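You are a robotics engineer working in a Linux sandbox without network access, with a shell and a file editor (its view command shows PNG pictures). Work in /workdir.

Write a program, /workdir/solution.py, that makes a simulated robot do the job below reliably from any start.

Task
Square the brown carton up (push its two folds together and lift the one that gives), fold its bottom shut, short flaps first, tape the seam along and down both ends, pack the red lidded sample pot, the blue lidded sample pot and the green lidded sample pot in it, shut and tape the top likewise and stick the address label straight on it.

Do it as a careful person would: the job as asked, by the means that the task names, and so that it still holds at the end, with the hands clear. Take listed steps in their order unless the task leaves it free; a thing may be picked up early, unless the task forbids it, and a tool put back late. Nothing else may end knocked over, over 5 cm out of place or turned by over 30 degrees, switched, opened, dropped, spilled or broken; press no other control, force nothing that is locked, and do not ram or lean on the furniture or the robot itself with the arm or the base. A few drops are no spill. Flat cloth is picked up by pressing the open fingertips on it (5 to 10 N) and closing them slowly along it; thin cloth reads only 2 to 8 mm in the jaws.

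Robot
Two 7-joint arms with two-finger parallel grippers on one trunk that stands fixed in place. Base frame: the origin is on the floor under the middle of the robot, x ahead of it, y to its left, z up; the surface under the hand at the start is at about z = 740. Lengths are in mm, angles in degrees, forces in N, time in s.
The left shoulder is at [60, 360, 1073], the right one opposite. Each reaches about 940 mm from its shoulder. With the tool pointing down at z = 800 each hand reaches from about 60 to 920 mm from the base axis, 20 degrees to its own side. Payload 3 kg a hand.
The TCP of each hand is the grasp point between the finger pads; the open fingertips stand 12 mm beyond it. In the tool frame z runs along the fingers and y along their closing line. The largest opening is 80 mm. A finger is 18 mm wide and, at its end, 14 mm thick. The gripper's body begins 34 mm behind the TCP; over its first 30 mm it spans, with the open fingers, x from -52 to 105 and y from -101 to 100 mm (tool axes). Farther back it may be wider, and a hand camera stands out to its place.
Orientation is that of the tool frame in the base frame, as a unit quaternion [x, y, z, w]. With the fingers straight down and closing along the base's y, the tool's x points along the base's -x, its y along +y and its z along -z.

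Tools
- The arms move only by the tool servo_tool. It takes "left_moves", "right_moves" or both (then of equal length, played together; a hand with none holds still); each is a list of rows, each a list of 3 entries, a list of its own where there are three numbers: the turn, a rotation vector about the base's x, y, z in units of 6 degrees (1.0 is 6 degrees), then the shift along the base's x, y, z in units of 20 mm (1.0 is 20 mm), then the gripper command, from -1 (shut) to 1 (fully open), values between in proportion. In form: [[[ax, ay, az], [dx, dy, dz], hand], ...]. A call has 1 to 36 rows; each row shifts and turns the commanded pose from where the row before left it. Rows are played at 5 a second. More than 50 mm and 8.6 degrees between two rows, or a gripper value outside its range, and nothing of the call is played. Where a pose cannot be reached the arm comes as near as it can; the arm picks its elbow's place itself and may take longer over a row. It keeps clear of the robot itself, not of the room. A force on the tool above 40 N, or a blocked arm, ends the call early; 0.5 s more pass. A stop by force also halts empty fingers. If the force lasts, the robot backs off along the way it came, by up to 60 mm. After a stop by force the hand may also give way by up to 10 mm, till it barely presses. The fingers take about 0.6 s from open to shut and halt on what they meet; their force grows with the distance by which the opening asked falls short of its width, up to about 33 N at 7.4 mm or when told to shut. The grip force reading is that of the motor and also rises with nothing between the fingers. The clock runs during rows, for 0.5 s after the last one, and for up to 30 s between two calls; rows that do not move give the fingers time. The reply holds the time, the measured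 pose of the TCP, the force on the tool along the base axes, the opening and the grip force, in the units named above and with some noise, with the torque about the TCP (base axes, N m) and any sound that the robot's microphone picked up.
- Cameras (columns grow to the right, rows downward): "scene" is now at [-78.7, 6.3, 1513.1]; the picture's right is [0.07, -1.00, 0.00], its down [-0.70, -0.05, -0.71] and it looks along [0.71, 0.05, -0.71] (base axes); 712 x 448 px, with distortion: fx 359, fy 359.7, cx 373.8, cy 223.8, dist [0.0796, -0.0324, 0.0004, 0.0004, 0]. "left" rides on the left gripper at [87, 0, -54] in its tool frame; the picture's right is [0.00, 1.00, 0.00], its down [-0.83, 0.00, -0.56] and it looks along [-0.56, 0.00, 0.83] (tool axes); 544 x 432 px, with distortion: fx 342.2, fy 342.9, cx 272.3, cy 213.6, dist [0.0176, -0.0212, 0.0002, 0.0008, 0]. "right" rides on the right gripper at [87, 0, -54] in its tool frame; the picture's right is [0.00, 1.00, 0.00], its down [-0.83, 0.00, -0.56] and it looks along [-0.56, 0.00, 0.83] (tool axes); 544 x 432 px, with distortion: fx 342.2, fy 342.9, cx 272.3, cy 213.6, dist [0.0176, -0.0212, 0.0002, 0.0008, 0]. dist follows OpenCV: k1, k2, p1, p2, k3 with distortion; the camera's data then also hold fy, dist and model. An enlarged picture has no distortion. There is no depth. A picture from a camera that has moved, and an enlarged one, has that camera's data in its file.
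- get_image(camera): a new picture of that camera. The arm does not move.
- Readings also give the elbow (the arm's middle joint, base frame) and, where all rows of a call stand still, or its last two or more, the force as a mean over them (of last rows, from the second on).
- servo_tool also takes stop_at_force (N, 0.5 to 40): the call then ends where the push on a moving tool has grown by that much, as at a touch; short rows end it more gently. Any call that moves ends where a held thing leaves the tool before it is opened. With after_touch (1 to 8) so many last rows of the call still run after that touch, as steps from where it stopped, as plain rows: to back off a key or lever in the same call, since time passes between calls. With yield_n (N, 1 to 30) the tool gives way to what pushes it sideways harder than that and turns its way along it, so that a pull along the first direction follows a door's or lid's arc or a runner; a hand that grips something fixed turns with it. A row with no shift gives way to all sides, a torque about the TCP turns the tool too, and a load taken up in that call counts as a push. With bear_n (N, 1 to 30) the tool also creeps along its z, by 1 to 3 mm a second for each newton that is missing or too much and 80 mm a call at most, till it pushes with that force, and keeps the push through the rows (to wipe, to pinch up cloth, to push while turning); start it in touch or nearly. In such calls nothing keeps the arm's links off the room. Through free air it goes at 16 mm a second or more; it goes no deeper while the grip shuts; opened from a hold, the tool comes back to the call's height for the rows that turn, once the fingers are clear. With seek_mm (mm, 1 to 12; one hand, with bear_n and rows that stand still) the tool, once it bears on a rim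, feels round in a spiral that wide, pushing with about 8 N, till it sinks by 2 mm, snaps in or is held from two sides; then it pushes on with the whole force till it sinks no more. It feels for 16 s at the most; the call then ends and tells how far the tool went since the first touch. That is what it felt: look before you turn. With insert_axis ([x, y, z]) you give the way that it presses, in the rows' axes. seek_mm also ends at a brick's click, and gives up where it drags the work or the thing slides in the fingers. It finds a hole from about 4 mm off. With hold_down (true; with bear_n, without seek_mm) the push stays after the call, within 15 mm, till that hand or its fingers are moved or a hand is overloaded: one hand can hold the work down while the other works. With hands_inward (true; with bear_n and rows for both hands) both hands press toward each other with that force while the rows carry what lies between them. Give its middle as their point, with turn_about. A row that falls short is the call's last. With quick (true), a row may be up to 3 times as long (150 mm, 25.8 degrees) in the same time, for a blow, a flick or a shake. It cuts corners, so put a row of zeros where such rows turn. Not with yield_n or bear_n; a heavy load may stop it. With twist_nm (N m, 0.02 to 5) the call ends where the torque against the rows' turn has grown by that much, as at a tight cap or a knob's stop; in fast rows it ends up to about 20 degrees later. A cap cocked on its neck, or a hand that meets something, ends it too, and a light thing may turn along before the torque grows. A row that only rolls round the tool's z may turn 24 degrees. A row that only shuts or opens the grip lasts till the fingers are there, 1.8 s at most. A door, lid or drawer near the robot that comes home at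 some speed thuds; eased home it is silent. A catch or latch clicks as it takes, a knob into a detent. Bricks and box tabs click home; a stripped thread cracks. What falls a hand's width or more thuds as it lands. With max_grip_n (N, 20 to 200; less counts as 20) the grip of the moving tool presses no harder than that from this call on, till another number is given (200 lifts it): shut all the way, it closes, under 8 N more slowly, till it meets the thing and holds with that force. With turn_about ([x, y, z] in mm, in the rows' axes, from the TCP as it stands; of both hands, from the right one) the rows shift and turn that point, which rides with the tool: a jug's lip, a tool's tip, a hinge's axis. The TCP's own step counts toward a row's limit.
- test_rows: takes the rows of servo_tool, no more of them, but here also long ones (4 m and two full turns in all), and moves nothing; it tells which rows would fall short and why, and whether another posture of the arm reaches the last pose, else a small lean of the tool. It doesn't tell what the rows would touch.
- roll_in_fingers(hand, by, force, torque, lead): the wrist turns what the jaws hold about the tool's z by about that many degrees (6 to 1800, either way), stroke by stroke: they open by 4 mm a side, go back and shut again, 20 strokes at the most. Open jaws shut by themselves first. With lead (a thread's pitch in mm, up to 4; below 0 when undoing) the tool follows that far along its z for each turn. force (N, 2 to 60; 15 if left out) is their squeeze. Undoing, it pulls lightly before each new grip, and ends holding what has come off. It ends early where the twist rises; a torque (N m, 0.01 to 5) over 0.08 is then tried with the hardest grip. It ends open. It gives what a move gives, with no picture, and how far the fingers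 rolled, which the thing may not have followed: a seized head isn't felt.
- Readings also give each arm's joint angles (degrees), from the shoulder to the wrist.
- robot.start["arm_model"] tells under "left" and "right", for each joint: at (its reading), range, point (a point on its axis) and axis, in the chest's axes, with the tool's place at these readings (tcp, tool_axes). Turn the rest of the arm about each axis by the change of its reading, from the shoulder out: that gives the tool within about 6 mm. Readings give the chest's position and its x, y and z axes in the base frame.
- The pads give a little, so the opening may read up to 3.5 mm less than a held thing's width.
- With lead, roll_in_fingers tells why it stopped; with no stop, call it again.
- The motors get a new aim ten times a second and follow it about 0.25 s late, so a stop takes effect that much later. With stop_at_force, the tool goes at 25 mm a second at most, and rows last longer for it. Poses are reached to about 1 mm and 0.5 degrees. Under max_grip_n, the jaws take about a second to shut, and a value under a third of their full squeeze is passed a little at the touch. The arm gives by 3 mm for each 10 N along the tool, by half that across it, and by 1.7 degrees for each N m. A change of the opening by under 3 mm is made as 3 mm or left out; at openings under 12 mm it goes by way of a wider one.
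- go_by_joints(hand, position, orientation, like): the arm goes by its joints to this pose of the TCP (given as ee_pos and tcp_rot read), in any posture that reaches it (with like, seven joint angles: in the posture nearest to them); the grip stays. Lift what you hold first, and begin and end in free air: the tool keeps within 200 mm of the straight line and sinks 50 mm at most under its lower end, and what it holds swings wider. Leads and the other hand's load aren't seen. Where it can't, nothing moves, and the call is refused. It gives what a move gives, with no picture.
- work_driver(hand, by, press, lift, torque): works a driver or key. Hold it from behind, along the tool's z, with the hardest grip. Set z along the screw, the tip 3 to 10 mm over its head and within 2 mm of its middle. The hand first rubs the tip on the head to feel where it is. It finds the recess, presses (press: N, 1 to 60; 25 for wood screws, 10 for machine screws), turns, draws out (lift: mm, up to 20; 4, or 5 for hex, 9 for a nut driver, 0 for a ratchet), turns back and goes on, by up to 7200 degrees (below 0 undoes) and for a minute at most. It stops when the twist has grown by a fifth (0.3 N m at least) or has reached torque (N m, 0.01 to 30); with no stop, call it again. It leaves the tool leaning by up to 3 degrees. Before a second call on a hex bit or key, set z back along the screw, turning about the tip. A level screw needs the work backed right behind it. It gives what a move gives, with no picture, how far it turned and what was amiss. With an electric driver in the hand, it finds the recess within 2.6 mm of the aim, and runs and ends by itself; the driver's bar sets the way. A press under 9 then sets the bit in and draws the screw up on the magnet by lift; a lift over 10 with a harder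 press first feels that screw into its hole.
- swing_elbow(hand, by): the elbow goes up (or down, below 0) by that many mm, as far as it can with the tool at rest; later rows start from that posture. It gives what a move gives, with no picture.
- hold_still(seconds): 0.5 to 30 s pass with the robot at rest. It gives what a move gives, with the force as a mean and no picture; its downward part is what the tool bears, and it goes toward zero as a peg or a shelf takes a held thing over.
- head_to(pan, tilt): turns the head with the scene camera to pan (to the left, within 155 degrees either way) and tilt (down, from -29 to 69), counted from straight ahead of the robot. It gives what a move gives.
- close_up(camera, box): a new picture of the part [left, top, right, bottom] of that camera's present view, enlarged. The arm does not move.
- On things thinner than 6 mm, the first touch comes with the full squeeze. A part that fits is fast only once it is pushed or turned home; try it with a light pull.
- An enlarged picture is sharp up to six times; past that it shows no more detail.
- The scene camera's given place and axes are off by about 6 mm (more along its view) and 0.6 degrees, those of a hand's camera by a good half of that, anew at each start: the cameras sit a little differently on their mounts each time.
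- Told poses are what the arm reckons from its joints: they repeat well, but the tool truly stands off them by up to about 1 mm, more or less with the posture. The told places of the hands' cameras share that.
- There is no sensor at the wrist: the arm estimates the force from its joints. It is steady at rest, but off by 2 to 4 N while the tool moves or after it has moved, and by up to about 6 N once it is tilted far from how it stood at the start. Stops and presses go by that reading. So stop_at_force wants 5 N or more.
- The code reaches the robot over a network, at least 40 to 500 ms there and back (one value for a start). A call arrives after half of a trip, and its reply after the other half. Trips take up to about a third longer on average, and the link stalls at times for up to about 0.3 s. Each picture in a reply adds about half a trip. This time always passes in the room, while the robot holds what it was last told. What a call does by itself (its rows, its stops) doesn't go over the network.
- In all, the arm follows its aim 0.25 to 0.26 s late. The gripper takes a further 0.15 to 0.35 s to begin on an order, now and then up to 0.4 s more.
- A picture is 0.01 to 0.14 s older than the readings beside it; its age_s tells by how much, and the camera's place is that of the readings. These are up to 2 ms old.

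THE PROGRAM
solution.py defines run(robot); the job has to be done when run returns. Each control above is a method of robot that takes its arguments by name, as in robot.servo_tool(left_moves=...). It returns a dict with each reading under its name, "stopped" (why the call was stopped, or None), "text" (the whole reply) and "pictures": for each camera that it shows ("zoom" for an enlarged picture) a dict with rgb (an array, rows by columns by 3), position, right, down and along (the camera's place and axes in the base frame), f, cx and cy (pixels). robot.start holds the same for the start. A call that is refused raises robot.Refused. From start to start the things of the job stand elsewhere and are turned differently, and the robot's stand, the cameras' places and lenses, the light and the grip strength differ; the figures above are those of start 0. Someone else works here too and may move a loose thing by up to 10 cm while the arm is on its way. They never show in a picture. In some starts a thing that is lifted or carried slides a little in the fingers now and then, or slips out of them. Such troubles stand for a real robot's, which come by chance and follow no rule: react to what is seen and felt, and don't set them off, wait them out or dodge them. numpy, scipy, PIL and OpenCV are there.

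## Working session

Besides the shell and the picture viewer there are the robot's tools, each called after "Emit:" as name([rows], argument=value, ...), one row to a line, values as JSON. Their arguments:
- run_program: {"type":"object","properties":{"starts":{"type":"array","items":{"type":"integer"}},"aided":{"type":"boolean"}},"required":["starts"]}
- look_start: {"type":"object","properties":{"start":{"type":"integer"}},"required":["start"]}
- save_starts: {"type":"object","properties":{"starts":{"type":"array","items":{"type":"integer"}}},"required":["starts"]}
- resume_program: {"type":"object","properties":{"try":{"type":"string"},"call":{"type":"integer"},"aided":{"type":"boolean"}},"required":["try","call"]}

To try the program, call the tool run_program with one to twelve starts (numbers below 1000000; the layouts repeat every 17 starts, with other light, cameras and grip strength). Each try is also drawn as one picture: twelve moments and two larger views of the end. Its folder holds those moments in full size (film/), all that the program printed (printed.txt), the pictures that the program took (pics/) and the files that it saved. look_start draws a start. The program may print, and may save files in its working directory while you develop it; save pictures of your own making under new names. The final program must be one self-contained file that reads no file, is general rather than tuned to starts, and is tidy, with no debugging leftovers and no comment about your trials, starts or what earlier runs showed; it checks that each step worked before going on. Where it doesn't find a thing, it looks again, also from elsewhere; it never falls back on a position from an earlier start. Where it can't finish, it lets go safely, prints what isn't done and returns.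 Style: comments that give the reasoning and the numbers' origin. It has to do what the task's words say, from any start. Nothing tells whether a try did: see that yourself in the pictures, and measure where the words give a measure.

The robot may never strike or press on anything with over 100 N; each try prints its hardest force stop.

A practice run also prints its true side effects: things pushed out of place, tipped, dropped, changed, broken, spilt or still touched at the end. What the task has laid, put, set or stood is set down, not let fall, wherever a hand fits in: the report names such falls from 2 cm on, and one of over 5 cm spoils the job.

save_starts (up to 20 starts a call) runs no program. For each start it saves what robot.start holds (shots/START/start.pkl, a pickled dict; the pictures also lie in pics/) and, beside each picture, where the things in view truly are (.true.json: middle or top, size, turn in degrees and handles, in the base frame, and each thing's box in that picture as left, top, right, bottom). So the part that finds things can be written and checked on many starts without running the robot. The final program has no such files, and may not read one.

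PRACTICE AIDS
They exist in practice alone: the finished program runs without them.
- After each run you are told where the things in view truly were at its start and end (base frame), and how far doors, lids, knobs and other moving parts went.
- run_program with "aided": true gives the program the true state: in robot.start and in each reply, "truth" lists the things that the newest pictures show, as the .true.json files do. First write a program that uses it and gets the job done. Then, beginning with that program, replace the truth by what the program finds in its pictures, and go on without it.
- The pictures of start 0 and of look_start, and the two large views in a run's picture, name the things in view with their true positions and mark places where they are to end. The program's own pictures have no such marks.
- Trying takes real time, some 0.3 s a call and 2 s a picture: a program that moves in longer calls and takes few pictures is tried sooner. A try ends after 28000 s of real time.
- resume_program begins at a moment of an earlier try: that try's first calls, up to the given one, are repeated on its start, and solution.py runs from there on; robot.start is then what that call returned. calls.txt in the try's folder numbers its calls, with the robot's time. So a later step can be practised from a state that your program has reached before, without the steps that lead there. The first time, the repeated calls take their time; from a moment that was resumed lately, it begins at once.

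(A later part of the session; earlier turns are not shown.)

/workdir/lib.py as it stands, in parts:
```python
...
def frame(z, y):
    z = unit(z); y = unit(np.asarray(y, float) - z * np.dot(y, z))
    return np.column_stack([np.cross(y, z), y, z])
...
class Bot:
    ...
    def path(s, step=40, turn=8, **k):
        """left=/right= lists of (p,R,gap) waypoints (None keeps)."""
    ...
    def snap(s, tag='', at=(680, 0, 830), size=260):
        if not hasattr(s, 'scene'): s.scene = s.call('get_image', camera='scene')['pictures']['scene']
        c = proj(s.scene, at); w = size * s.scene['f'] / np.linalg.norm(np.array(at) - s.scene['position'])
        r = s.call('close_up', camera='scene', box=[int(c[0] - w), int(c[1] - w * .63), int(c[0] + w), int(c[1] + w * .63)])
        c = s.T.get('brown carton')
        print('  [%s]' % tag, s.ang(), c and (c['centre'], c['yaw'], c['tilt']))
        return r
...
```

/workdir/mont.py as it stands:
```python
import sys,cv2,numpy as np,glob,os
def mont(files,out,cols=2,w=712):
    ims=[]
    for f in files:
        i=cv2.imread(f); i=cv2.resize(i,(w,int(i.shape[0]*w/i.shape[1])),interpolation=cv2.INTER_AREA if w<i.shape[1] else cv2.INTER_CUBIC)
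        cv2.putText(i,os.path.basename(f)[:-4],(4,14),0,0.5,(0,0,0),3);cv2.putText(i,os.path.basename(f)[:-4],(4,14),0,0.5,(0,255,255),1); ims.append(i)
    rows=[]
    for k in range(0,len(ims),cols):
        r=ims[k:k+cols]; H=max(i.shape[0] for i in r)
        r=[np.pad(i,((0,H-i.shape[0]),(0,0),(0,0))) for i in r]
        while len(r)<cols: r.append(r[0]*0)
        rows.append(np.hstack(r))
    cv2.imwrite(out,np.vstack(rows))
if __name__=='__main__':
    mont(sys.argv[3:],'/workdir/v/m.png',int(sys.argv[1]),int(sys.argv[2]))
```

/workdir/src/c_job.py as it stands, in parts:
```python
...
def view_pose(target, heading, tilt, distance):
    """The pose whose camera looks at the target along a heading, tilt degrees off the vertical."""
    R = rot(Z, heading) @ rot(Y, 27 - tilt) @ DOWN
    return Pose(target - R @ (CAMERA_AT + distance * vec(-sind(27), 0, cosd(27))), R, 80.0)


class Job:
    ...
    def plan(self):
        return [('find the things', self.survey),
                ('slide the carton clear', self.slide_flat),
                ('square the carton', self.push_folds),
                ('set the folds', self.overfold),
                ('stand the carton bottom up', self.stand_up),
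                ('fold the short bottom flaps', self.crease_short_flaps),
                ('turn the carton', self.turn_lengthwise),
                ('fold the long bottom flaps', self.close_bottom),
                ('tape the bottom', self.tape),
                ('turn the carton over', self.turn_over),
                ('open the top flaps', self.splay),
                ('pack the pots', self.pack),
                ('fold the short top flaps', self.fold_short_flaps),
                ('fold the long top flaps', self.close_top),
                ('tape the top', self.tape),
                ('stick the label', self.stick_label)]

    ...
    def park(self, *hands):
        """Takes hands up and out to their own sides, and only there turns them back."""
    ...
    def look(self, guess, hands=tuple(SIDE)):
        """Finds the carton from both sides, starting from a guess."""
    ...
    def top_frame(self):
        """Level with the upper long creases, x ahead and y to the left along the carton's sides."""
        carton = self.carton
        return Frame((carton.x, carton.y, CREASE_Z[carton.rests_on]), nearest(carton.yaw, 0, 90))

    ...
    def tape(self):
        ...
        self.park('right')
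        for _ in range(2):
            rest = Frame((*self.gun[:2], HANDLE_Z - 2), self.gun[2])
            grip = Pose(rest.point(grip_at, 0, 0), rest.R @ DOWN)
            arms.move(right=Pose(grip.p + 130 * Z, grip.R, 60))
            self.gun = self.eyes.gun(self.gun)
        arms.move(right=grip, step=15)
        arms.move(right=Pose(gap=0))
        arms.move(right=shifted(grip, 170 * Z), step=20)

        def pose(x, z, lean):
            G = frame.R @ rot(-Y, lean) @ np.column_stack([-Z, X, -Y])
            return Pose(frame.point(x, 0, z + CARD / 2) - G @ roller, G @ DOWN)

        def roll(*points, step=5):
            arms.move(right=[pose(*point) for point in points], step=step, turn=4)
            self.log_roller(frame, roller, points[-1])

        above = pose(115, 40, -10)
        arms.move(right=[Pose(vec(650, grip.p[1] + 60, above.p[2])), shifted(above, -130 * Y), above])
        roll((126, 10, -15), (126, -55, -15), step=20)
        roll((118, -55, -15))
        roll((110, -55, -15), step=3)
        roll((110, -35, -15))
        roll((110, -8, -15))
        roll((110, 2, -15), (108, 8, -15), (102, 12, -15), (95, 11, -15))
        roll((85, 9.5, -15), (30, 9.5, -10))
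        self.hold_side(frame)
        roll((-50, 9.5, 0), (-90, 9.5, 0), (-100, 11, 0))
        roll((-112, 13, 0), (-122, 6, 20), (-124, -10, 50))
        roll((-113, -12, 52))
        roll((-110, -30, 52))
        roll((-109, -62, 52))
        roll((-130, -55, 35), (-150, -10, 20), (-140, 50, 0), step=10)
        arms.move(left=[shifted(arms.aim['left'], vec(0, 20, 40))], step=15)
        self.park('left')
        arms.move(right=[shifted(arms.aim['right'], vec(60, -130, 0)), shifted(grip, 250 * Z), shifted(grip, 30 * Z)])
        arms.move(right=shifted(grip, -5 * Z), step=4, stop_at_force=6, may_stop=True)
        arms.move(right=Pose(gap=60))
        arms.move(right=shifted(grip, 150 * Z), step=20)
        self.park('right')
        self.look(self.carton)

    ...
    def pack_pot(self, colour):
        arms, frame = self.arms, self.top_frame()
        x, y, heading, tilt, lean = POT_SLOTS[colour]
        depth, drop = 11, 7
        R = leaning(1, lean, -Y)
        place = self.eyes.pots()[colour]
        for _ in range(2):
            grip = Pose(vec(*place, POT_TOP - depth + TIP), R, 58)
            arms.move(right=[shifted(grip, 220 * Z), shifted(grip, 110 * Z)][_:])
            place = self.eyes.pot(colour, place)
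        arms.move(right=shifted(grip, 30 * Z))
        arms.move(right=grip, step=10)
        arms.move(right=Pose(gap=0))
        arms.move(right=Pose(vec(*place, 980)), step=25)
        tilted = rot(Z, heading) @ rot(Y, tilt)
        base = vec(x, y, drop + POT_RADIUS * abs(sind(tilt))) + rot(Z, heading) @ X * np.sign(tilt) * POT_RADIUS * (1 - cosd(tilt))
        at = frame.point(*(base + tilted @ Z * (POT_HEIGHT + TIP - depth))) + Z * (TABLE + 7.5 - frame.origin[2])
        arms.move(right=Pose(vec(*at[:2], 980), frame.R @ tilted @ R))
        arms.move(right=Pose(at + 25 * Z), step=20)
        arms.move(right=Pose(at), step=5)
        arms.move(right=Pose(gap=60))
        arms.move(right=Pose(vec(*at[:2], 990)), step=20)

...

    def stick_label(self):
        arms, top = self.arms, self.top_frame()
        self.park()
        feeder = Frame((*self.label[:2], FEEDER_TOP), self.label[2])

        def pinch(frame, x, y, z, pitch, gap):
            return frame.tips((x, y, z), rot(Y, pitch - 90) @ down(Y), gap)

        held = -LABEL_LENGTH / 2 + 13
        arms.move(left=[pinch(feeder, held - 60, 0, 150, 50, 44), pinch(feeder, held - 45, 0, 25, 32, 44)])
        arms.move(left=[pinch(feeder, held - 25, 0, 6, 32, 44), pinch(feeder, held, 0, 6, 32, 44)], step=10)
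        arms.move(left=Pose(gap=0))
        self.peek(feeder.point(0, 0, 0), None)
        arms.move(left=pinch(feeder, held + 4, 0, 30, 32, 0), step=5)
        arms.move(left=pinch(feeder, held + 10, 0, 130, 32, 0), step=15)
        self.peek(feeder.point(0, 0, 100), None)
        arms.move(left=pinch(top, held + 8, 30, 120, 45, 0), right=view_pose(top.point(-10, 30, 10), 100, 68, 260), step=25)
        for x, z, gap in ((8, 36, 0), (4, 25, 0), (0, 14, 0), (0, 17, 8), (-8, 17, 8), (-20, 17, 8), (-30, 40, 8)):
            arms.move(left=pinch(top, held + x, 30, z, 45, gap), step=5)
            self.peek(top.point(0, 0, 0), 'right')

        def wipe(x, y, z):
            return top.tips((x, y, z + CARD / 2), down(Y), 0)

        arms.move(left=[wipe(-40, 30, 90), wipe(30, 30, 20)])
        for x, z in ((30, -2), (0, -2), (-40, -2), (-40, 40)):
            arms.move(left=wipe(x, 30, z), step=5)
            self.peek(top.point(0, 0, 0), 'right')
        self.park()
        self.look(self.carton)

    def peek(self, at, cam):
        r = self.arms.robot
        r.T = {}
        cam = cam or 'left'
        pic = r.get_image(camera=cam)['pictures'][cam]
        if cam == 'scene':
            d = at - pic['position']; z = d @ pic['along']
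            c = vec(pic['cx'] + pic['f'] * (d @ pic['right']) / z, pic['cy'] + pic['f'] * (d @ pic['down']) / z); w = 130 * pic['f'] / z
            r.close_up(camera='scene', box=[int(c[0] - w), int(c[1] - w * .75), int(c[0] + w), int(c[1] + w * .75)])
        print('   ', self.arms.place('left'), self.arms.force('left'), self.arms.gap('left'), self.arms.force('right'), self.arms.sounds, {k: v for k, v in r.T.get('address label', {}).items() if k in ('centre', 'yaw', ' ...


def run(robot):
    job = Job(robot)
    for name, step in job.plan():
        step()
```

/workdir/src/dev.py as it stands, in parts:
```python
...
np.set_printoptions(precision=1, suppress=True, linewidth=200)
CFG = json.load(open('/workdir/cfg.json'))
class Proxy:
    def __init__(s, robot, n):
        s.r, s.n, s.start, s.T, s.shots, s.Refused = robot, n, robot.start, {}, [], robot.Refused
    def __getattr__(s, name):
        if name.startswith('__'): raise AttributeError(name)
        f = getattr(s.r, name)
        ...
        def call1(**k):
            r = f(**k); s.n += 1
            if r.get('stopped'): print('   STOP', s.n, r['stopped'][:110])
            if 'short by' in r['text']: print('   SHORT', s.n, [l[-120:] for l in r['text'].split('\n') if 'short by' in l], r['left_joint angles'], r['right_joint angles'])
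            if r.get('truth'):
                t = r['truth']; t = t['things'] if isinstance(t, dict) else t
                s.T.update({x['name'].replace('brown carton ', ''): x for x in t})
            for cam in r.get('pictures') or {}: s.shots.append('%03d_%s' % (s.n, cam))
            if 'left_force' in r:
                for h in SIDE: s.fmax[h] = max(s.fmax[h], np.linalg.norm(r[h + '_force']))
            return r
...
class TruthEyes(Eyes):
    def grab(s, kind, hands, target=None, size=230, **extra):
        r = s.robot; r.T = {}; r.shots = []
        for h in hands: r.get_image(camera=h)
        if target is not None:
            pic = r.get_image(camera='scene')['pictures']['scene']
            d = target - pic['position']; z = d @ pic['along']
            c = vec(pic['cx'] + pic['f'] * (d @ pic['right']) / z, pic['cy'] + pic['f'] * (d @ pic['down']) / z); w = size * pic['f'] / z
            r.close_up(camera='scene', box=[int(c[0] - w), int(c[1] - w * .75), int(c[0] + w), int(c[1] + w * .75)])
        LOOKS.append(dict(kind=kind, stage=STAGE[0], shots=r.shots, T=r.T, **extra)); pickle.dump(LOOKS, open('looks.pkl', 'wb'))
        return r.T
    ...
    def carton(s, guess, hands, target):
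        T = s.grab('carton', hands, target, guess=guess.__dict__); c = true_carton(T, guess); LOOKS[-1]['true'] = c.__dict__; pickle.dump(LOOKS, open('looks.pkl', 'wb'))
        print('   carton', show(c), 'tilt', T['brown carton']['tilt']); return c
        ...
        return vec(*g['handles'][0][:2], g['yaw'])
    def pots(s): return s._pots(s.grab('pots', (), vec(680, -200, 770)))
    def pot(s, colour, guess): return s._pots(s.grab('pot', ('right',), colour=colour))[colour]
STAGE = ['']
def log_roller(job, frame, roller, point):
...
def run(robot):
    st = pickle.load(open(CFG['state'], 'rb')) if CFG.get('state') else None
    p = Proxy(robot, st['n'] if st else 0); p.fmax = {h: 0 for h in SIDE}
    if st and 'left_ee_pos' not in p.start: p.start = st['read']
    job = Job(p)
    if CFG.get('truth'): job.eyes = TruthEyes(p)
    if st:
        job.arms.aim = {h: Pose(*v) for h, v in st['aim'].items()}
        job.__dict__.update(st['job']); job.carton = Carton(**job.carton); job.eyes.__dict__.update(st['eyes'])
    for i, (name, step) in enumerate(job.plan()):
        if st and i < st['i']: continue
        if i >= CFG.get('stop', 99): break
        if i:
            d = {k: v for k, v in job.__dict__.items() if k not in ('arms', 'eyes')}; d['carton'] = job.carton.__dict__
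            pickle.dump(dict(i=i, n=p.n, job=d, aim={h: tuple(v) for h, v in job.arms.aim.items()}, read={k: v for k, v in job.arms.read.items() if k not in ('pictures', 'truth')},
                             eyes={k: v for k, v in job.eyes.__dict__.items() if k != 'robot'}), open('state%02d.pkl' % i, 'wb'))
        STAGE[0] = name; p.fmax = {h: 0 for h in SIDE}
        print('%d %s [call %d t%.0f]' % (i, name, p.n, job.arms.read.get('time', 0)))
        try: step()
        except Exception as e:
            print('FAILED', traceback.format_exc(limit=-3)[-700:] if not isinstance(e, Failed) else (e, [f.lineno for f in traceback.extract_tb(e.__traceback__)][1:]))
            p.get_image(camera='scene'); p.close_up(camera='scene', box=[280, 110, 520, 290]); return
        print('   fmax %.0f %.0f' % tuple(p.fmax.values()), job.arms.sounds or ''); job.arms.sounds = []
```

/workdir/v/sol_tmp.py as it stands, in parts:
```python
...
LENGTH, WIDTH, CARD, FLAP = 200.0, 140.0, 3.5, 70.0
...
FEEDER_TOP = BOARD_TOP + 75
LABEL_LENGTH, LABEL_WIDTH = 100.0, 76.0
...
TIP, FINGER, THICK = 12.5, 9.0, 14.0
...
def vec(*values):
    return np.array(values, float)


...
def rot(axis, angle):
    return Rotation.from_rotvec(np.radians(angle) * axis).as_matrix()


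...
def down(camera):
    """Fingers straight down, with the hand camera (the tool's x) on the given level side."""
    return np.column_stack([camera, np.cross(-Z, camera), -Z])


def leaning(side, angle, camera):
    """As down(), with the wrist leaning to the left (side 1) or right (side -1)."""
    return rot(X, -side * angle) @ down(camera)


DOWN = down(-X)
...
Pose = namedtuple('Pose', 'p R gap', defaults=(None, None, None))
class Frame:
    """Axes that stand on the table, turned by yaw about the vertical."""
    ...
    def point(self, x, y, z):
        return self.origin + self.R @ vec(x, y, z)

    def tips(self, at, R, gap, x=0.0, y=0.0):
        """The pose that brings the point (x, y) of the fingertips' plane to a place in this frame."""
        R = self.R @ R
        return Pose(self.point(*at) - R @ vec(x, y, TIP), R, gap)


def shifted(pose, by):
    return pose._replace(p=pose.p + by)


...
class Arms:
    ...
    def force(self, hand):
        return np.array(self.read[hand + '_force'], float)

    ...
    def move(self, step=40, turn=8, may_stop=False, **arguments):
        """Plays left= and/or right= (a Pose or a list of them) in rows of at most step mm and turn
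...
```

Emit:
resume_program(try="052_start0", call=304, aided=true)

```text
start 0: the program ran to its end; ended at 751 s after 41 calls; force stops 0; side effects: none; picture: runs/054_start0/film.png
truly, at the start (base frame, mm): brown carton middle [676.0, 52.0, 742.0], turned -86.0 degrees; red lidded sample pot middle [581.0, -239.0, 770.0], turned -89.0 degrees; brown carton inside top [626.0, 49.0, 813.0], turned -86.0 degrees; blue lidded sample pot middle [661.0, -238.0, 770.0], turned -89.0 degrees; green lidded sample pot middle [741.0, -236.0, 770.0], turned -89.0 degrees; address label middle [678.0, 265.0, 823.0], turned -79.0 degrees; brown carton left bottom flap middle [587.0, 77.0, 748.0], turned to 0.0 degrees (shut 90.0, open 0.0); brown carton front bottom flap middle [585.0, 46.0, 742.0], turned to 0.0 degrees (shut 90.0, open 0.0); brown carton left wall middle [674.0, 82.0, 748.0], turned to 2.0 degrees (shut 90.0, open 0.0); red tape gun middle [701.0, -362.0, 777.0], turned 1.0 degrees; label feeder middle [711.0, 271.0, 785.0], turned -79.0 degrees; sample board middle [708.0, -322.0, 745.0], turned -89.0 degrees; label board middle [695.0, 268.0, 744.0], turned -79.0 degrees; brown carton left top flap middle [761.0, 88.0, 748.0], turned to 0.0 degrees (shut 90.0, open 0.0); brown carton front top flap middle [767.0, 59.0, 742.0], turned to 0.0 degrees (shut 90.0, open 0.0); brown carton back bottom flap middle [594.0, -93.0, 751.0], turned to 0.0 degrees (shut 90.0, open 0.0)
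truly, at the end (base frame, mm): brown carton middle [556.0, -101.0, 797.0], turned -159.0 degrees; address label middle [522.0, -5.0, 855.0], turned -70.0 degrees; brown carton front top flap middle [544.0, -68.0, 853.0], turned to 90.2 degrees (shut 90.0, open 0.0); brown carton back top flap middle [524.0, 2.0, 853.0], turned to 90.2 degrees (shut 90.0, open 0.0); brown carton right top flap middle [472.0, -57.0, 849.0], turned to 89.9 degrees (shut 90.0, open 0.0); brown carton left top flap middle [595.0, -8.0, 849.0], turned to 89.9 degrees (shut 90.0, open 0.0); brown carton back wall middle [511.0, 35.0, 797.0], turned to 87.8 degrees (shut 90.0, open 0.0); brown carton right wall middle [438.0, -68.0, 797.0], turned to 92.2 degrees (shut 90.0, open 0.0); brown carton left wall middle [629.0, 3.0, 797.0], turned to 92.2 degrees (shut 90.0, open 0.0); brown carton front bottom flap middle [544.0, -68.0, 742.0], turned to 90.0 degrees (shut 90.0, open 0.0); brown carton back bottom flap middle [524.0, 2.0, 742.0], turned to 90.0 degrees (shut 90.0, open 0.0); label feeder middle [711.0, 271.0, 785.0], turned -79.0 degrees; label board middle [695.0, 268.0, 744.0], turned -79.0 degrees; sample board middle [708.0, -322.0, 744.0], turned -89.0 degrees; red tape gun middle [705.0, -365.0, 777.0], turned 1.0 degrees
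truly, parts that move: brown carton left bottom flap turns from 90 (shut) to 0 (open) degrees: 0 at the start, 0 to 0 on the way, 0 at the end; brown carton front bottom flap turns from 90 (shut) to 0 (open) degrees: 0 at the start, 0 to 90 on the way, 90 at the end; brown carton left wall turns from 90 (shut) to 0 (open) degrees: 2 at the start, 2 to 92.2 on the way, 92.2 at the end; brown carton left top flap turns from 90 (shut) to 0 (open) degrees: 0 at the start, 0 to 90 on the way, 89.9 at the end; brown carton front top flap turns from 90 (shut) to 0 (open) degrees: 0 at the start, 0 to 90.3 on the way, 90.2 at the end; brown carton back bottom flap turns from 90 (shut) to 0 (open) degrees: 0 at the start, 0 to 90 on the way, 90 at the end; brown carton back top flap turns from 90 (shut) to 0 (open) degrees: 90.3 at the start, 90.2 to 90.3 on the way, 90.2 at the end; brown carton right top flap turns from 90 (shut) to 0 (open) degrees: 90 at the start, 89.9 to 90 on the way, 89.9 at the end
15 stick the label [call 304 t684]
   park left [ 0.2  1.1 -0.5] [-0.1 -0.1  0. ] [-147   10  146  127   -6   62    2]
   park right [ 0.2  0.7 -0.1] [ 0.3  0.1 -0.2] [-19  -9  22 127   4  62   1]
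    [633.  256.5 840. ] [-1.4  0.6 10.6] 0.3 [-2.1 -0.1 -0.8] [] {'centre': [680.0, 265.0, 831.0], 'size': [76.0, 100.0, 0.0], 'yaw': -79.0, 'tilt': 0}
    [641.8 258.6 958.8] [-0.5  0.3 -2.9] 0.3 [-1.4  1.2 -0.5] [] {'centre': [680.0, 266.0, 927.0], 'size': [76.0, 100.0, 0.0], 'yaw': -79.0, 'tilt': 42}
    [568.7   4.1 898.1] [-0.1  0.9  0.7] 0.3 [-0.9  1.3 -1.2] [] {'centre': [612.0, 5.0, 876.0], 'size': [76.0, 100.0, 0.0], 'yaw': -88.0, 'tilt': 24}
    [564.6   3.6 887.1] [-0.3  1.8  0.9] 0.3 [-1.6  2.2 -1.1] [] {'centre': [609.0, 5.0, 871.0], 'size': [76.0, 100.0, 0.0], 'yaw': -88.0, 'tilt': 12}
    [561.8   3.6 878.3] [ 0.4 -0.1  6.2] 0.3 [-1.7  1.9 -1.2] [] {'centre': [607.0, 5.0, 866.0], 'size': [76.0, 100.0, 0.0], 'yaw': -88.0, 'tilt': 1}
    [560.8   3.6 878.4] [-0.1 -0.3  0.3] 8.5 [-1.5  2.1 -1.2] [] {'centre': [605.0, 5.0, 865.0], 'size': [76.0, 100.0, 0.0], 'yaw': -88.0, 'tilt': 2}
    [553.1   3.3 878.7] [ 0.  -0.4 -0.8] 8.5 [-1.5  2.  -1.3] [] {'centre': [599.0, 6.0, 865.0], 'size': [76.0, 100.0, 0.0], 'yaw': -86.0, 'tilt': 17}
    [541.4   1.9 878.6] [ 0.4  0.2 -1.1] 8.5 [-1.7  2.2 -1.1] [] {'centre': [587.0, 8.0, 865.0], 'size': [76.0, 100.0, 0.0], 'yaw': -83.0, 'tilt': 17}
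    [530.7   2.  901.5] [ 0.  -0.2 -0.6] 8.5 [ 0.   0.8 -0.1] [] {'centre': [585.0, 8.0, 855.0], 'size': [76.0, 100.0, 0.0], 'yaw': -82.0, 'tilt': 0}
    [636.5   6.8 867.4] [-2.6  1.5  4.6] 0.0 [-3.3  0.3 -1.6] [] {'centre': [585.0, 8.0, 855.0], 'size': [76.0, 100.0, 0.0], 'yaw': -82.0, 'tilt': 0}
    [607.3   5.3 867.2] [3.5 1.8 3.4] 0.0 [-2.9  0.2 -1.6] [] {'centre': [559.0, 4.0, 855.0], 'size': [76.0, 100.0, 0.0], 'yaw': -79.0, 'tilt': 0}
    [567.1   3.1 867.4] [3.6 2.  4.1] 0.0 [-3.1  0.3 -1.7] [] {'centre': [522.0, -5.0, 855.0], 'size': [76.0, 100.0, 0.0], 'yaw': -70.0, 'tilt': 0}
    [566.3   3.7 907.8] [ 1.2  0.9 -2.3] 0.0 [ 0.1 -0.3 -1.5] [] {'centre': [522.0, -5.0, 855.0], 'size': [76.0, 100.0, 0.0], 'yaw': -70.0, 'tilt': 0}
   park left [0.5 0.4 0. ] [0.1 0.1 0. ] [-138   11  138  126   -9   62    4]
   park right [ 0.   1.1 -1.1] [0.  0.  0.1] [-34 -10  36 127   7  62  -2]
   carton bottom (533.5 -32.9) yaw 20.5 sh 87.8 fl [90. 90. 90. 90.] tilt 90
   fmax 11 4
```

```bash
cd /workdir && P=runs/054_start0/pics; F=($(ls $P/*zoom.png)); R=($(ls $P/*right.png)); mkdir -p v/c; rm -f v/c/*; python3 - ${R[@]:0:11} <<'P'
import sys,cv2,os
for f in sys.argv[1:]: cv2.imwrite('v/c/'+os.path.basename(f),cv2.imread(f)[90:330,110:430][::-1,::-1])
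P
python3 mont.py 4 440 v/c/*.png ${F[-1]}
```

```text
(no output)
```

View /workdir/v/m.png

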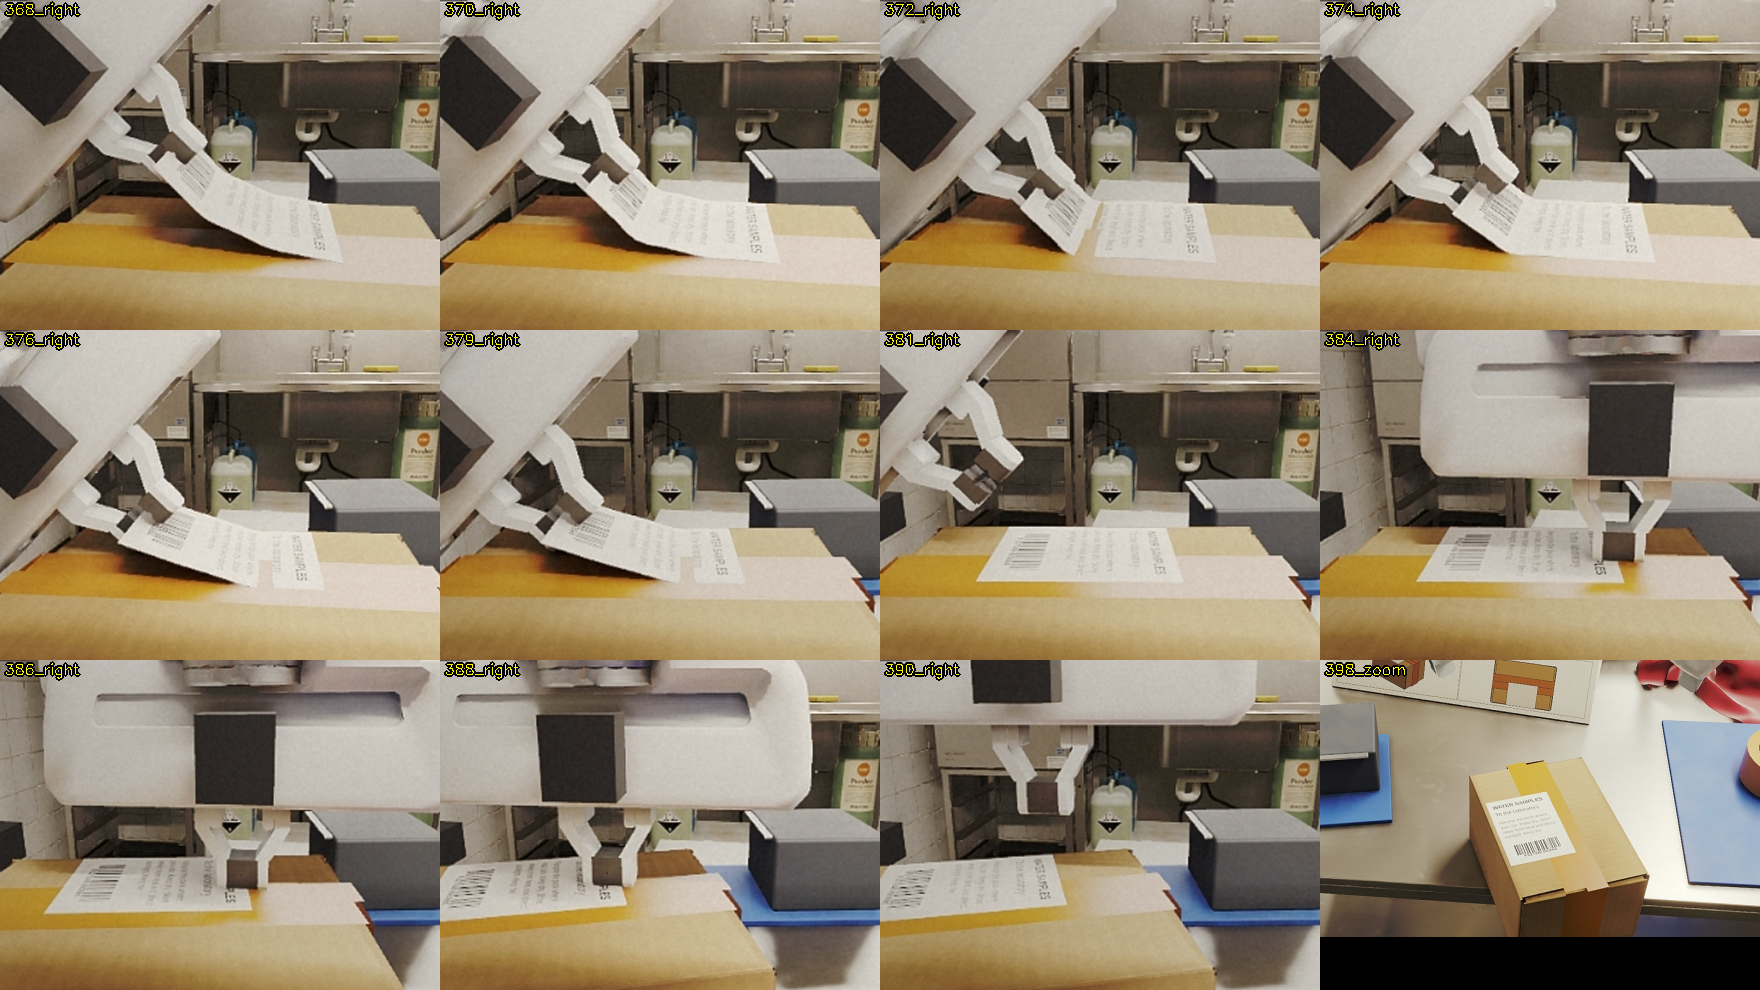

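```bash
cd /workdir && python3 - <<'P'
s=open('src/c_job.py').read()
old=s[s.index("        held = -LABEL_LENGTH / 2 + 13"):s.index("    def peek(")]
new='''        held = -LABEL_LENGTH / 2 + 13
        arms.move(left=[pinch(feeder, held - 60, 0, 150, 50, 50), pinch(feeder, held - 45, 0, 25, 32, 50)])
        arms.move(left=[pinch(feeder, held - 25, 0, 10, 32, 50), pinch(feeder, held, 0, 10, 32, 50)], step=10)
        arms.move(left=Pose(gap=0))
        self.peek(feeder.point(0, 0, 0), None)
        arms.move(left=pinch(feeder, held + 4, 0, 34, 32, 0), step=5)
        arms.move(left=pinch(feeder, held + 10, 0, 130, 32, 0), step=15)

        def dab(x, y, z):
            return top.tips((x, y, z + CARD / 2), rot(Z, 40) @ leaning(-1, 30, -Y), 0, x=FINGER)

        arms.move(left=pinch(top, held + 8, 30, 120, 45, 0), right=dab(80, -110, 120), step=25)
        arms.move(left=pinch(top, held + 8, 30, 70, 45, 0), step=15)
        arms.move(left=[pinch(top, held + x, 30, z, 45, 0) for x, z in ((8, 36), (4, 25), (1, 19))], step=5)
        self.peek(top.point(0, 0, 0), None)
        arms.move(right=dab(38, 12, 25), step=25)
        arms.move(right=dab(38, 12, -4), step=5)
        self.peek(top.point(0, 0, 0), None)
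        for x, z, gap in ((0, 20, 10), (-8, 20, 10), (-16, 22, 10), (-30, 30, 10), (-60, 90, 10)):
            arms.move(left=pinch(top, held + x, 30, z, 45, gap), step=5)
            self.peek(top.point(0, 0, 0), None)
        self.park('left')
        arms.move(right=dab(38, 12, 12), step=10)
        for x in (38, 12, -12, -38):
            arms.move(right=[dab(x, 30, 12), dab(x, 30, -4), dab(x, 30, -4)], step=6)
            print(arms.force('right'))
            arms.move(right=dab(x, 30, 12), step=6)
        arms.move(right=dab(0, -60, 100))
        self.park()
        self.look(self.carton)

'''
s=s.replace(old,new)
open('src/c_job.py','w').write(s)
P
./mk truth from 52 15
```

```text
resume 052_start0 call 304
```

Emit:
resume_program(try="052_start0", call=304, aided=true)

```text
start 0: the program ran to its end; ended at 768 s after 45 calls; force stops 0; side effects: none; picture: runs/055_start0/film.png
truly, at the start (base frame, mm): brown carton middle [676.0, 52.0, 742.0], turned -86.0 degrees; red lidded sample pot middle [581.0, -239.0, 770.0], turned -89.0 degrees; brown carton inside top [626.0, 49.0, 813.0], turned -86.0 degrees; blue lidded sample pot middle [661.0, -238.0, 770.0], turned -89.0 degrees; green lidded sample pot middle [741.0, -236.0, 770.0], turned -89.0 degrees; address label middle [678.0, 265.0, 823.0], turned -79.0 degrees; brown carton left bottom flap middle [587.0, 77.0, 748.0], turned to 0.0 degrees (shut 90.0, open 0.0); brown carton front bottom flap middle [585.0, 46.0, 742.0], turned to 0.0 degrees (shut 90.0, open 0.0); brown carton left wall middle [674.0, 82.0, 748.0], turned to 2.0 degrees (shut 90.0, open 0.0); red tape gun middle [701.0, -362.0, 777.0], turned 1.0 degrees; label feeder middle [711.0,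 271.0, 785.0], turned -79.0 degrees; sample board middle [708.0, -322.0, 745.0], turned -89.0 degrees; label board middle [695.0, 268.0, 744.0], turned -79.0 degrees; brown carton left top flap middle [761.0, 88.0, 748.0], turned to 0.0 degrees (shut 90.0, open 0.0); brown carton front top flap middle [767.0, 59.0, 742.0], turned to 0.0 degrees (shut 90.0, open 0.0); brown carton back bottom flap middle [594.0, -93.0, 751.0], turned to 0.0 degrees (shut 90.0, open 0.0)
truly, at the end (base frame, mm): brown carton middle [606.0, -98.0, 797.0], turned -178.0 degrees; address label middle [602.0, 6.0, 855.0], turned -88.0 degrees; brown carton front top flap middle [604.0, -62.0, 853.0], turned to 90.2 degrees (shut 90.0, open 0.0); brown carton back top flap middle [607.0, 11.0, 853.0], turned to 90.3 degrees (shut 90.0, open 0.0); brown carton right top flap middle [540.0, -30.0, 849.0], turned to 90.0 degrees (shut 90.0, open 0.0); brown carton back wall middle [606.0, 46.0, 797.0], turned to 87.7 degrees (shut 90.0, open 0.0); brown carton left top flap middle [672.0, -22.0, 849.0], turned to 90.0 degrees (shut 90.0, open 0.0); brown carton right wall middle [504.0, -30.0, 797.0], turned to 92.3 degrees (shut 90.0, open 0.0); brown carton left wall middle [707.0, -22.0, 797.0], turned to 92.3 degrees (shut 90.0, open 0.0); brown carton front bottom flap middle [604.0, -62.0, 742.0], turned to 90.0 degrees (shut 90.0, open 0.0); brown carton back bottom flap middle [607.0, 11.0, 742.0], turned to 90.0 degrees (shut 90.0, open 0.0); label feeder middle [710.0, 271.0, 785.0], turned -79.0 degrees; label board middle [695.0, 268.0, 744.0], turned -79.0 degrees; sample board middle [708.0, -322.0, 744.0], turned -89.0 degrees; red tape gun middle [705.0, -365.0, 777.0],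 turned 1.0 degrees
truly, parts that move: brown carton left bottom flap turns from 90 (shut) to 0 (open) degrees: 0 at the start, 0 to 0 on the way, 0 at the end; brown carton front bottom flap turns from 90 (shut) to 0 (open) degrees: 0 at the start, 0 to 90 on the way, 90 at the end; brown carton left wall turns from 90 (shut) to 0 (open) degrees: 2 at the start, 2 to 92.3 on the way, 92.3 at the end; brown carton left top flap turns from 90 (shut) to 0 (open) degrees: 0 at the start, 0 to 90 on the way, 90 at the end; brown carton front top flap turns from 90 (shut) to 0 (open) degrees: 0 at the start, 0 to 90.3 on the way, 90.2 at the end; brown carton back bottom flap turns from 90 (shut) to 0 (open) degrees: 0 at the start, 0 to 90 on the way, 90 at the end; brown carton back top flap turns from 90 (shut) to 0 (open) degrees: 90.3 at the start, 90.2 to 90.3 on the way, 90.3 at the end; brown carton right top flap turns from 90 (shut) to 0 (open) degrees: 90 at the start, 89.9 to 90 on the way, 90 at the end
15 stick the label [call 304 t684]
   park left [ 0.2  1.1 -0.5] [-0.1 -0.1  0. ] [-147   10  146  127   -6   62    2]
   park right [ 0.2  0.7 -0.1] [ 0.3  0.1 -0.2] [-19  -9  22 127   4  62   1]
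    [633.  256.3 840.6] [0.  0.6 4.2] 0.3 [-0.9  1.8 -0.9] [] {'centre': [680.0, 265.0, 832.0], 'size': [76.0, 100.0, 0.0], 'yaw': -79.0, 'tilt': 0}
    [561.7   4.  878.9] [-0.6 -0.4  0.6] 0.3 [-1.1  1.4 -0.7] [] {'centre': [607.0, 5.0, 867.0], 'size': [76.0, 100.0, 0.0], 'yaw': -88.0, 'tilt': 0}
    [561.7   3.8 878.8] [ 0.1 -0.5 -0.4] 0.3 [-4.2 -0.6  9.8] [] {'centre': [607.0, 5.0, 867.0], 'size': [76.0, 100.0, 0.0], 'yaw': -88.0, 'tilt': 0}
    [560.4   3.5 880.8] [-2.   0.9 -0.6] 10.4 [-4.9  0.4  9.6] [] {'centre': [606.0, 6.0, 865.0], 'size': [76.0, 100.0, 0.0], 'yaw': -88.0, 'tilt': 0}
    [551.8   2.6 880.7] [-0.1  0.7 -0.2] 10.4 [-4.8  0.1  9.8] [] {'centre': [604.0, 6.0, 863.0], 'size': [76.0, 100.0, 0.0], 'yaw': -88.0, 'tilt': 0}
    [544.7   2.5 882.2] [ 0.3 -0.3  0. ] 10.4 [-4.4  0.4  9.3] [] {'centre': [602.0, 6.0, 855.0], 'size': [76.0, 100.0, 0.0], 'yaw': -88.0, 'tilt': 0}
    [530.2   1.9 890.7] [ 0.5 -0.3 -1.8] 10.4 [-4.5  0.4  9.3] [] {'centre': [602.0, 6.0, 855.0], 'size': [76.0, 100.0, 0.0], 'yaw': -88.0, 'tilt': 0}
    [500.8   0.3 950.2] [-0.2  0.  -1.8] 10.4 [-4.4  0.7  9.5] [] {'centre': [602.0, 6.0, 855.0], 'size': [76.0, 100.0, 0.0], 'yaw': -88.0, 'tilt': 0}
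   park left [ 1.1  1.  -0.8] [-0.1 -0.1 -0.1] [-118   17  120  126  -16   63   10]
[-4.2  1.2  9.1]
[-4.4 -1.6 11.7]
[-3.2 -0.5 10.4]
[-6.1 -0.8 11.3]
   park left [ 2.1  0.3 -1. ] [-0.1  0.  -0.1] [-132   12  132  126  -10   62    5]
   park right [ 0.6  0.1 -0.8] [0.2 0.2 0. ] [-42 -11  43 126   9  62  -3]
   carton bottom (605.8 -26.0) yaw 2.3 sh 87.7 fl [90. 90. 90. 90.] tilt 90
   fmax 4 13
```

```bash
cd /workdir; P=runs/055_start0/pics; F=($(ls $P/*zoom.png)); L=($(ls $P/*left.png)); python3 mont.py 5 360 ${L[@]:0:9} ${F[-1]}
```

```text
(no output)
```

View /workdir/v/m.png

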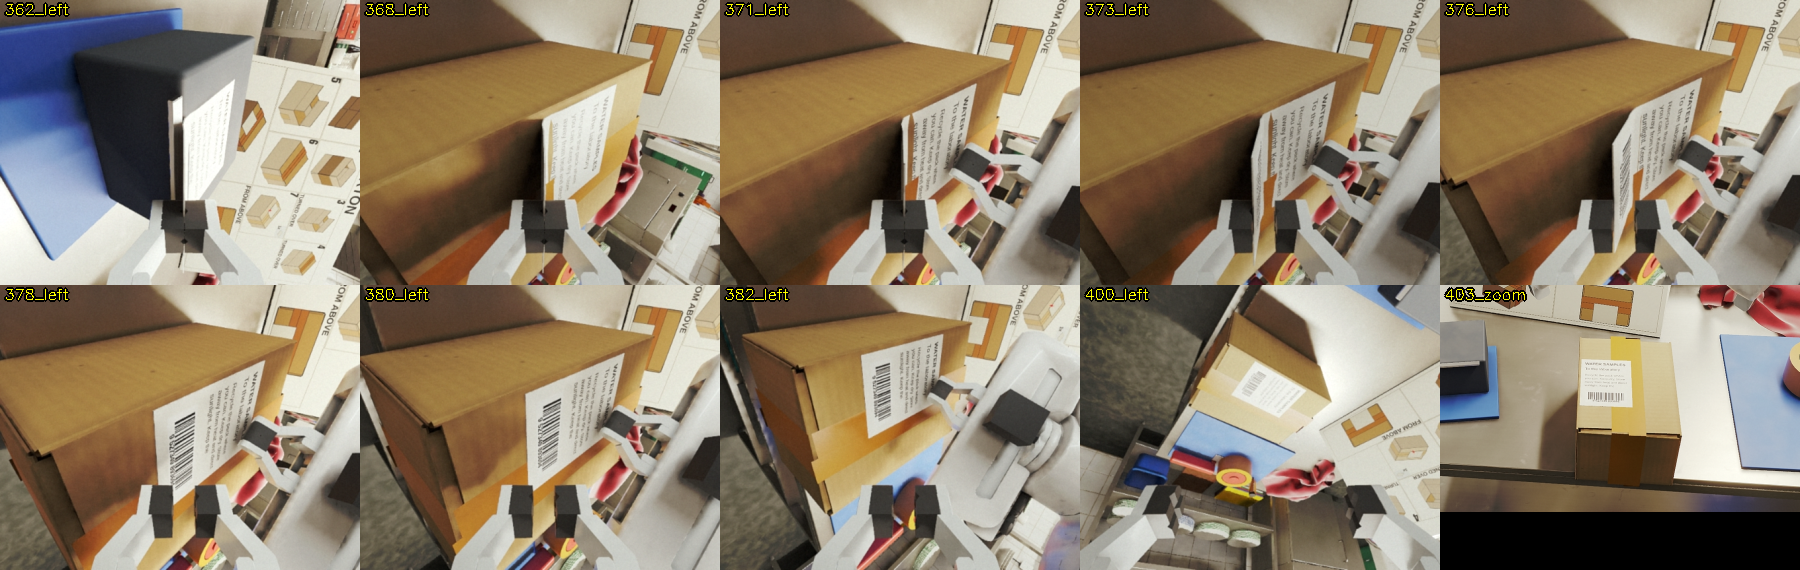

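```bash
cd /workdir && python3 - <<'P'
s=open('src/c_job.py').read()
old=s[s.index("    def stick_label(self):"):s.index("def run(robot):")]
new='''    def stick_label(self):
        arms, top = self.arms, self.top_frame()
        held, across = -LABEL_LENGTH / 2 + 13, 30

        def pinch(frame, x, y, z, pitch, gap):
            return frame.tips((held + x, y, z), rot(Y, pitch - 90) @ down(Y), gap)

        def lay(x, z, gap=0):
            return pinch(top, x, across, z, 45, gap)

        def dab(x, y, z):
            return top.tips((x, y, z + CARD / 2), rot(Z, 40) @ leaning(-1, 30, -Y), 0, x=FINGER)

        self.park()
        for distance in (300, 190):
            arms.move(left=view_pose(vec(*self.label[:2], FEEDER_TOP), self.label[2], 12, distance))
            self.label = self.eyes.label(self.label)
        feeder = Frame((*self.label[:2], FEEDER_TOP), self.label[2])
        arms.move(left=[pinch(feeder, -60, 0, 130, 55, 50), pinch(feeder, -45, 0, 25, 32, 50)])
        self.eyes.snap('label near', ('left',))
        arms.move(left=[pinch(feeder, -25, 0, 11, 32, 50), pinch(feeder, 0, 0, 11, 32, 50)], step=10)
        arms.move(left=Pose(gap=0))
        arms.move(left=pinch(feeder, 4, 0, 35, 32, 0), step=5)
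        arms.move(left=pinch(feeder, 10, 0, 130, 32, 0), step=15)
        arms.move(left=lay(8, 120), right=view_pose(top.point(-10, across, 80), 150, 35, 260), step=25)
        self.eyes.snap('label held', ('left', 'right'))
        arms.move(left=lay(8, 70), right=dab(80, -110, 120), step=15)
        arms.move(left=[lay(8, 36), lay(4, 25), lay(1, 19)], step=5)
        arms.move(right=dab(38, 12, 25), step=25)
        arms.move(right=dab(38, 12, -4), step=5)
        arms.move(left=[lay(0, 20, 10)] * 3 + [lay(-16, 22, 10), lay(-30, 30, 10)], step=4)
        arms.move(left=lay(-60, 90, 10), step=20)
        self.park('left')
        arms.move(right=dab(38, 12, 12), step=8)
        arms.move(right=[dab(x, across, z) for x in (38, 12, -12, -38) for z in (12, -4, -4, -4, 12)], step=6)
        arms.move(right=dab(0, -60, 100))
        self.look(self.carton)

    def push_back(self):
        arms, top = self.arms, self.top_frame()

        def pose(x, z):
            return shifted(top.tips((0, 0, z + CARD / 2), DOWN, 80), x * X)

        by = 660 - self.carton.x
        self.park('left')
        arms.move(right=[pose(0, 100), pose(0, 15)])
        arms.move(right=[pose(0, -3), pose(by, -3), pose(by, 15)], step=6)
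        self.park()
        self.look(replace(self.carton, x=660))
        self.park()


'''
s=s.replace(old,new)
s=s.replace("('stick the label', self.stick_label)]","('stick the label', self.stick_label),\n                ('push the carton back from the edge', self.push_back)]")
s=s.replace("        arms.move(right=shifted(grip, 170 * Z), step=20)\n","        self.eyes.snap('gun gripped', ('right',))\n        arms.move(right=shifted(grip, 170 * Z), step=20)\n        self.eyes.snap('gun lifted', ('right',))\n")
s=s.replace("        roll((126, 10, -15), (126, -55, -15), step=20)","        self.eyes.snap('gun above', ('right',))\n        roll((126, 10, -15), (126, -55, -15), step=20)")
s=s.replace("        arms.move(right=shifted(grip, -5 * Z), step=4,","        self.eyes.snap('gun back', ('right',))\n        arms.move(right=shifted(grip, -5 * Z), step=4,")
s=s.replace("        arms.move(right=Pose(at + 25 * Z), step=20)","        self.eyes.snap('pot held', ('right',))\n        arms.move(right=Pose(at + 25 * Z), step=20)")
open('src/c_job.py','w').write(s)
d=open('src/dev.py').read()
d=d.replace("CFG = json.load(open('/workdir/cfg.json'))","""CFG = json.load(open('/workdir/cfg.json'))
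import builtins
def print(*a, **k):
    with open('log.txt', 'a') as f: builtins.print(*a, file=f)
    if not CFG.get('quiet') or str(a[0]).startswith(('FAILED', 'Not ', 'Done')): builtins.print(*a)
ORDER = []""")
d=d.replace("for cam in r.get('pictures') or {}: s.shots.append('%03d_%s' % (s.n, cam))","for cam in r.get('pictures') or {}: s.shots.append(len(ORDER)); ORDER.append(cam); pickle.dump(ORDER, open('order.pkl', 'wb'))")
d=d.replace("    def pots(s): return","""    def snap(s, kind, hands): s.grab(kind, hands)
    def label(s, guess):
        l = s.grab('label', ('left',))['address label']; return vec(*l['centre'][:2], l['yaw'] + 90)
    def pots(s): return""")
d=d.replace("LOOKS.append(dict(kind=kind, stage=STAGE[0],","LOOKS.append(dict(kind=kind, stage=STAGE[0], read={k: v for k, v in JOB[0].arms.read.items() if k not in ('pictures', 'truth', 'arm_model')},")
d=d.replace("STAGE = ['']","STAGE = ['']; JOB = [None]").replace("    job = Job(p)\n","    job = JOB[0] = Job(p)\n")
d=d.replace("print('FAILED', traceback","print('FAILED', i, traceback")
open('src/dev.py','w').write(d)
m=open('mk').read().replace("if x in('truth','joints')","if x in('truth','joints','quiet')"); open('mk','w').write(m)
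P
./mk truth quiet joints
```

```text
(no output)
```

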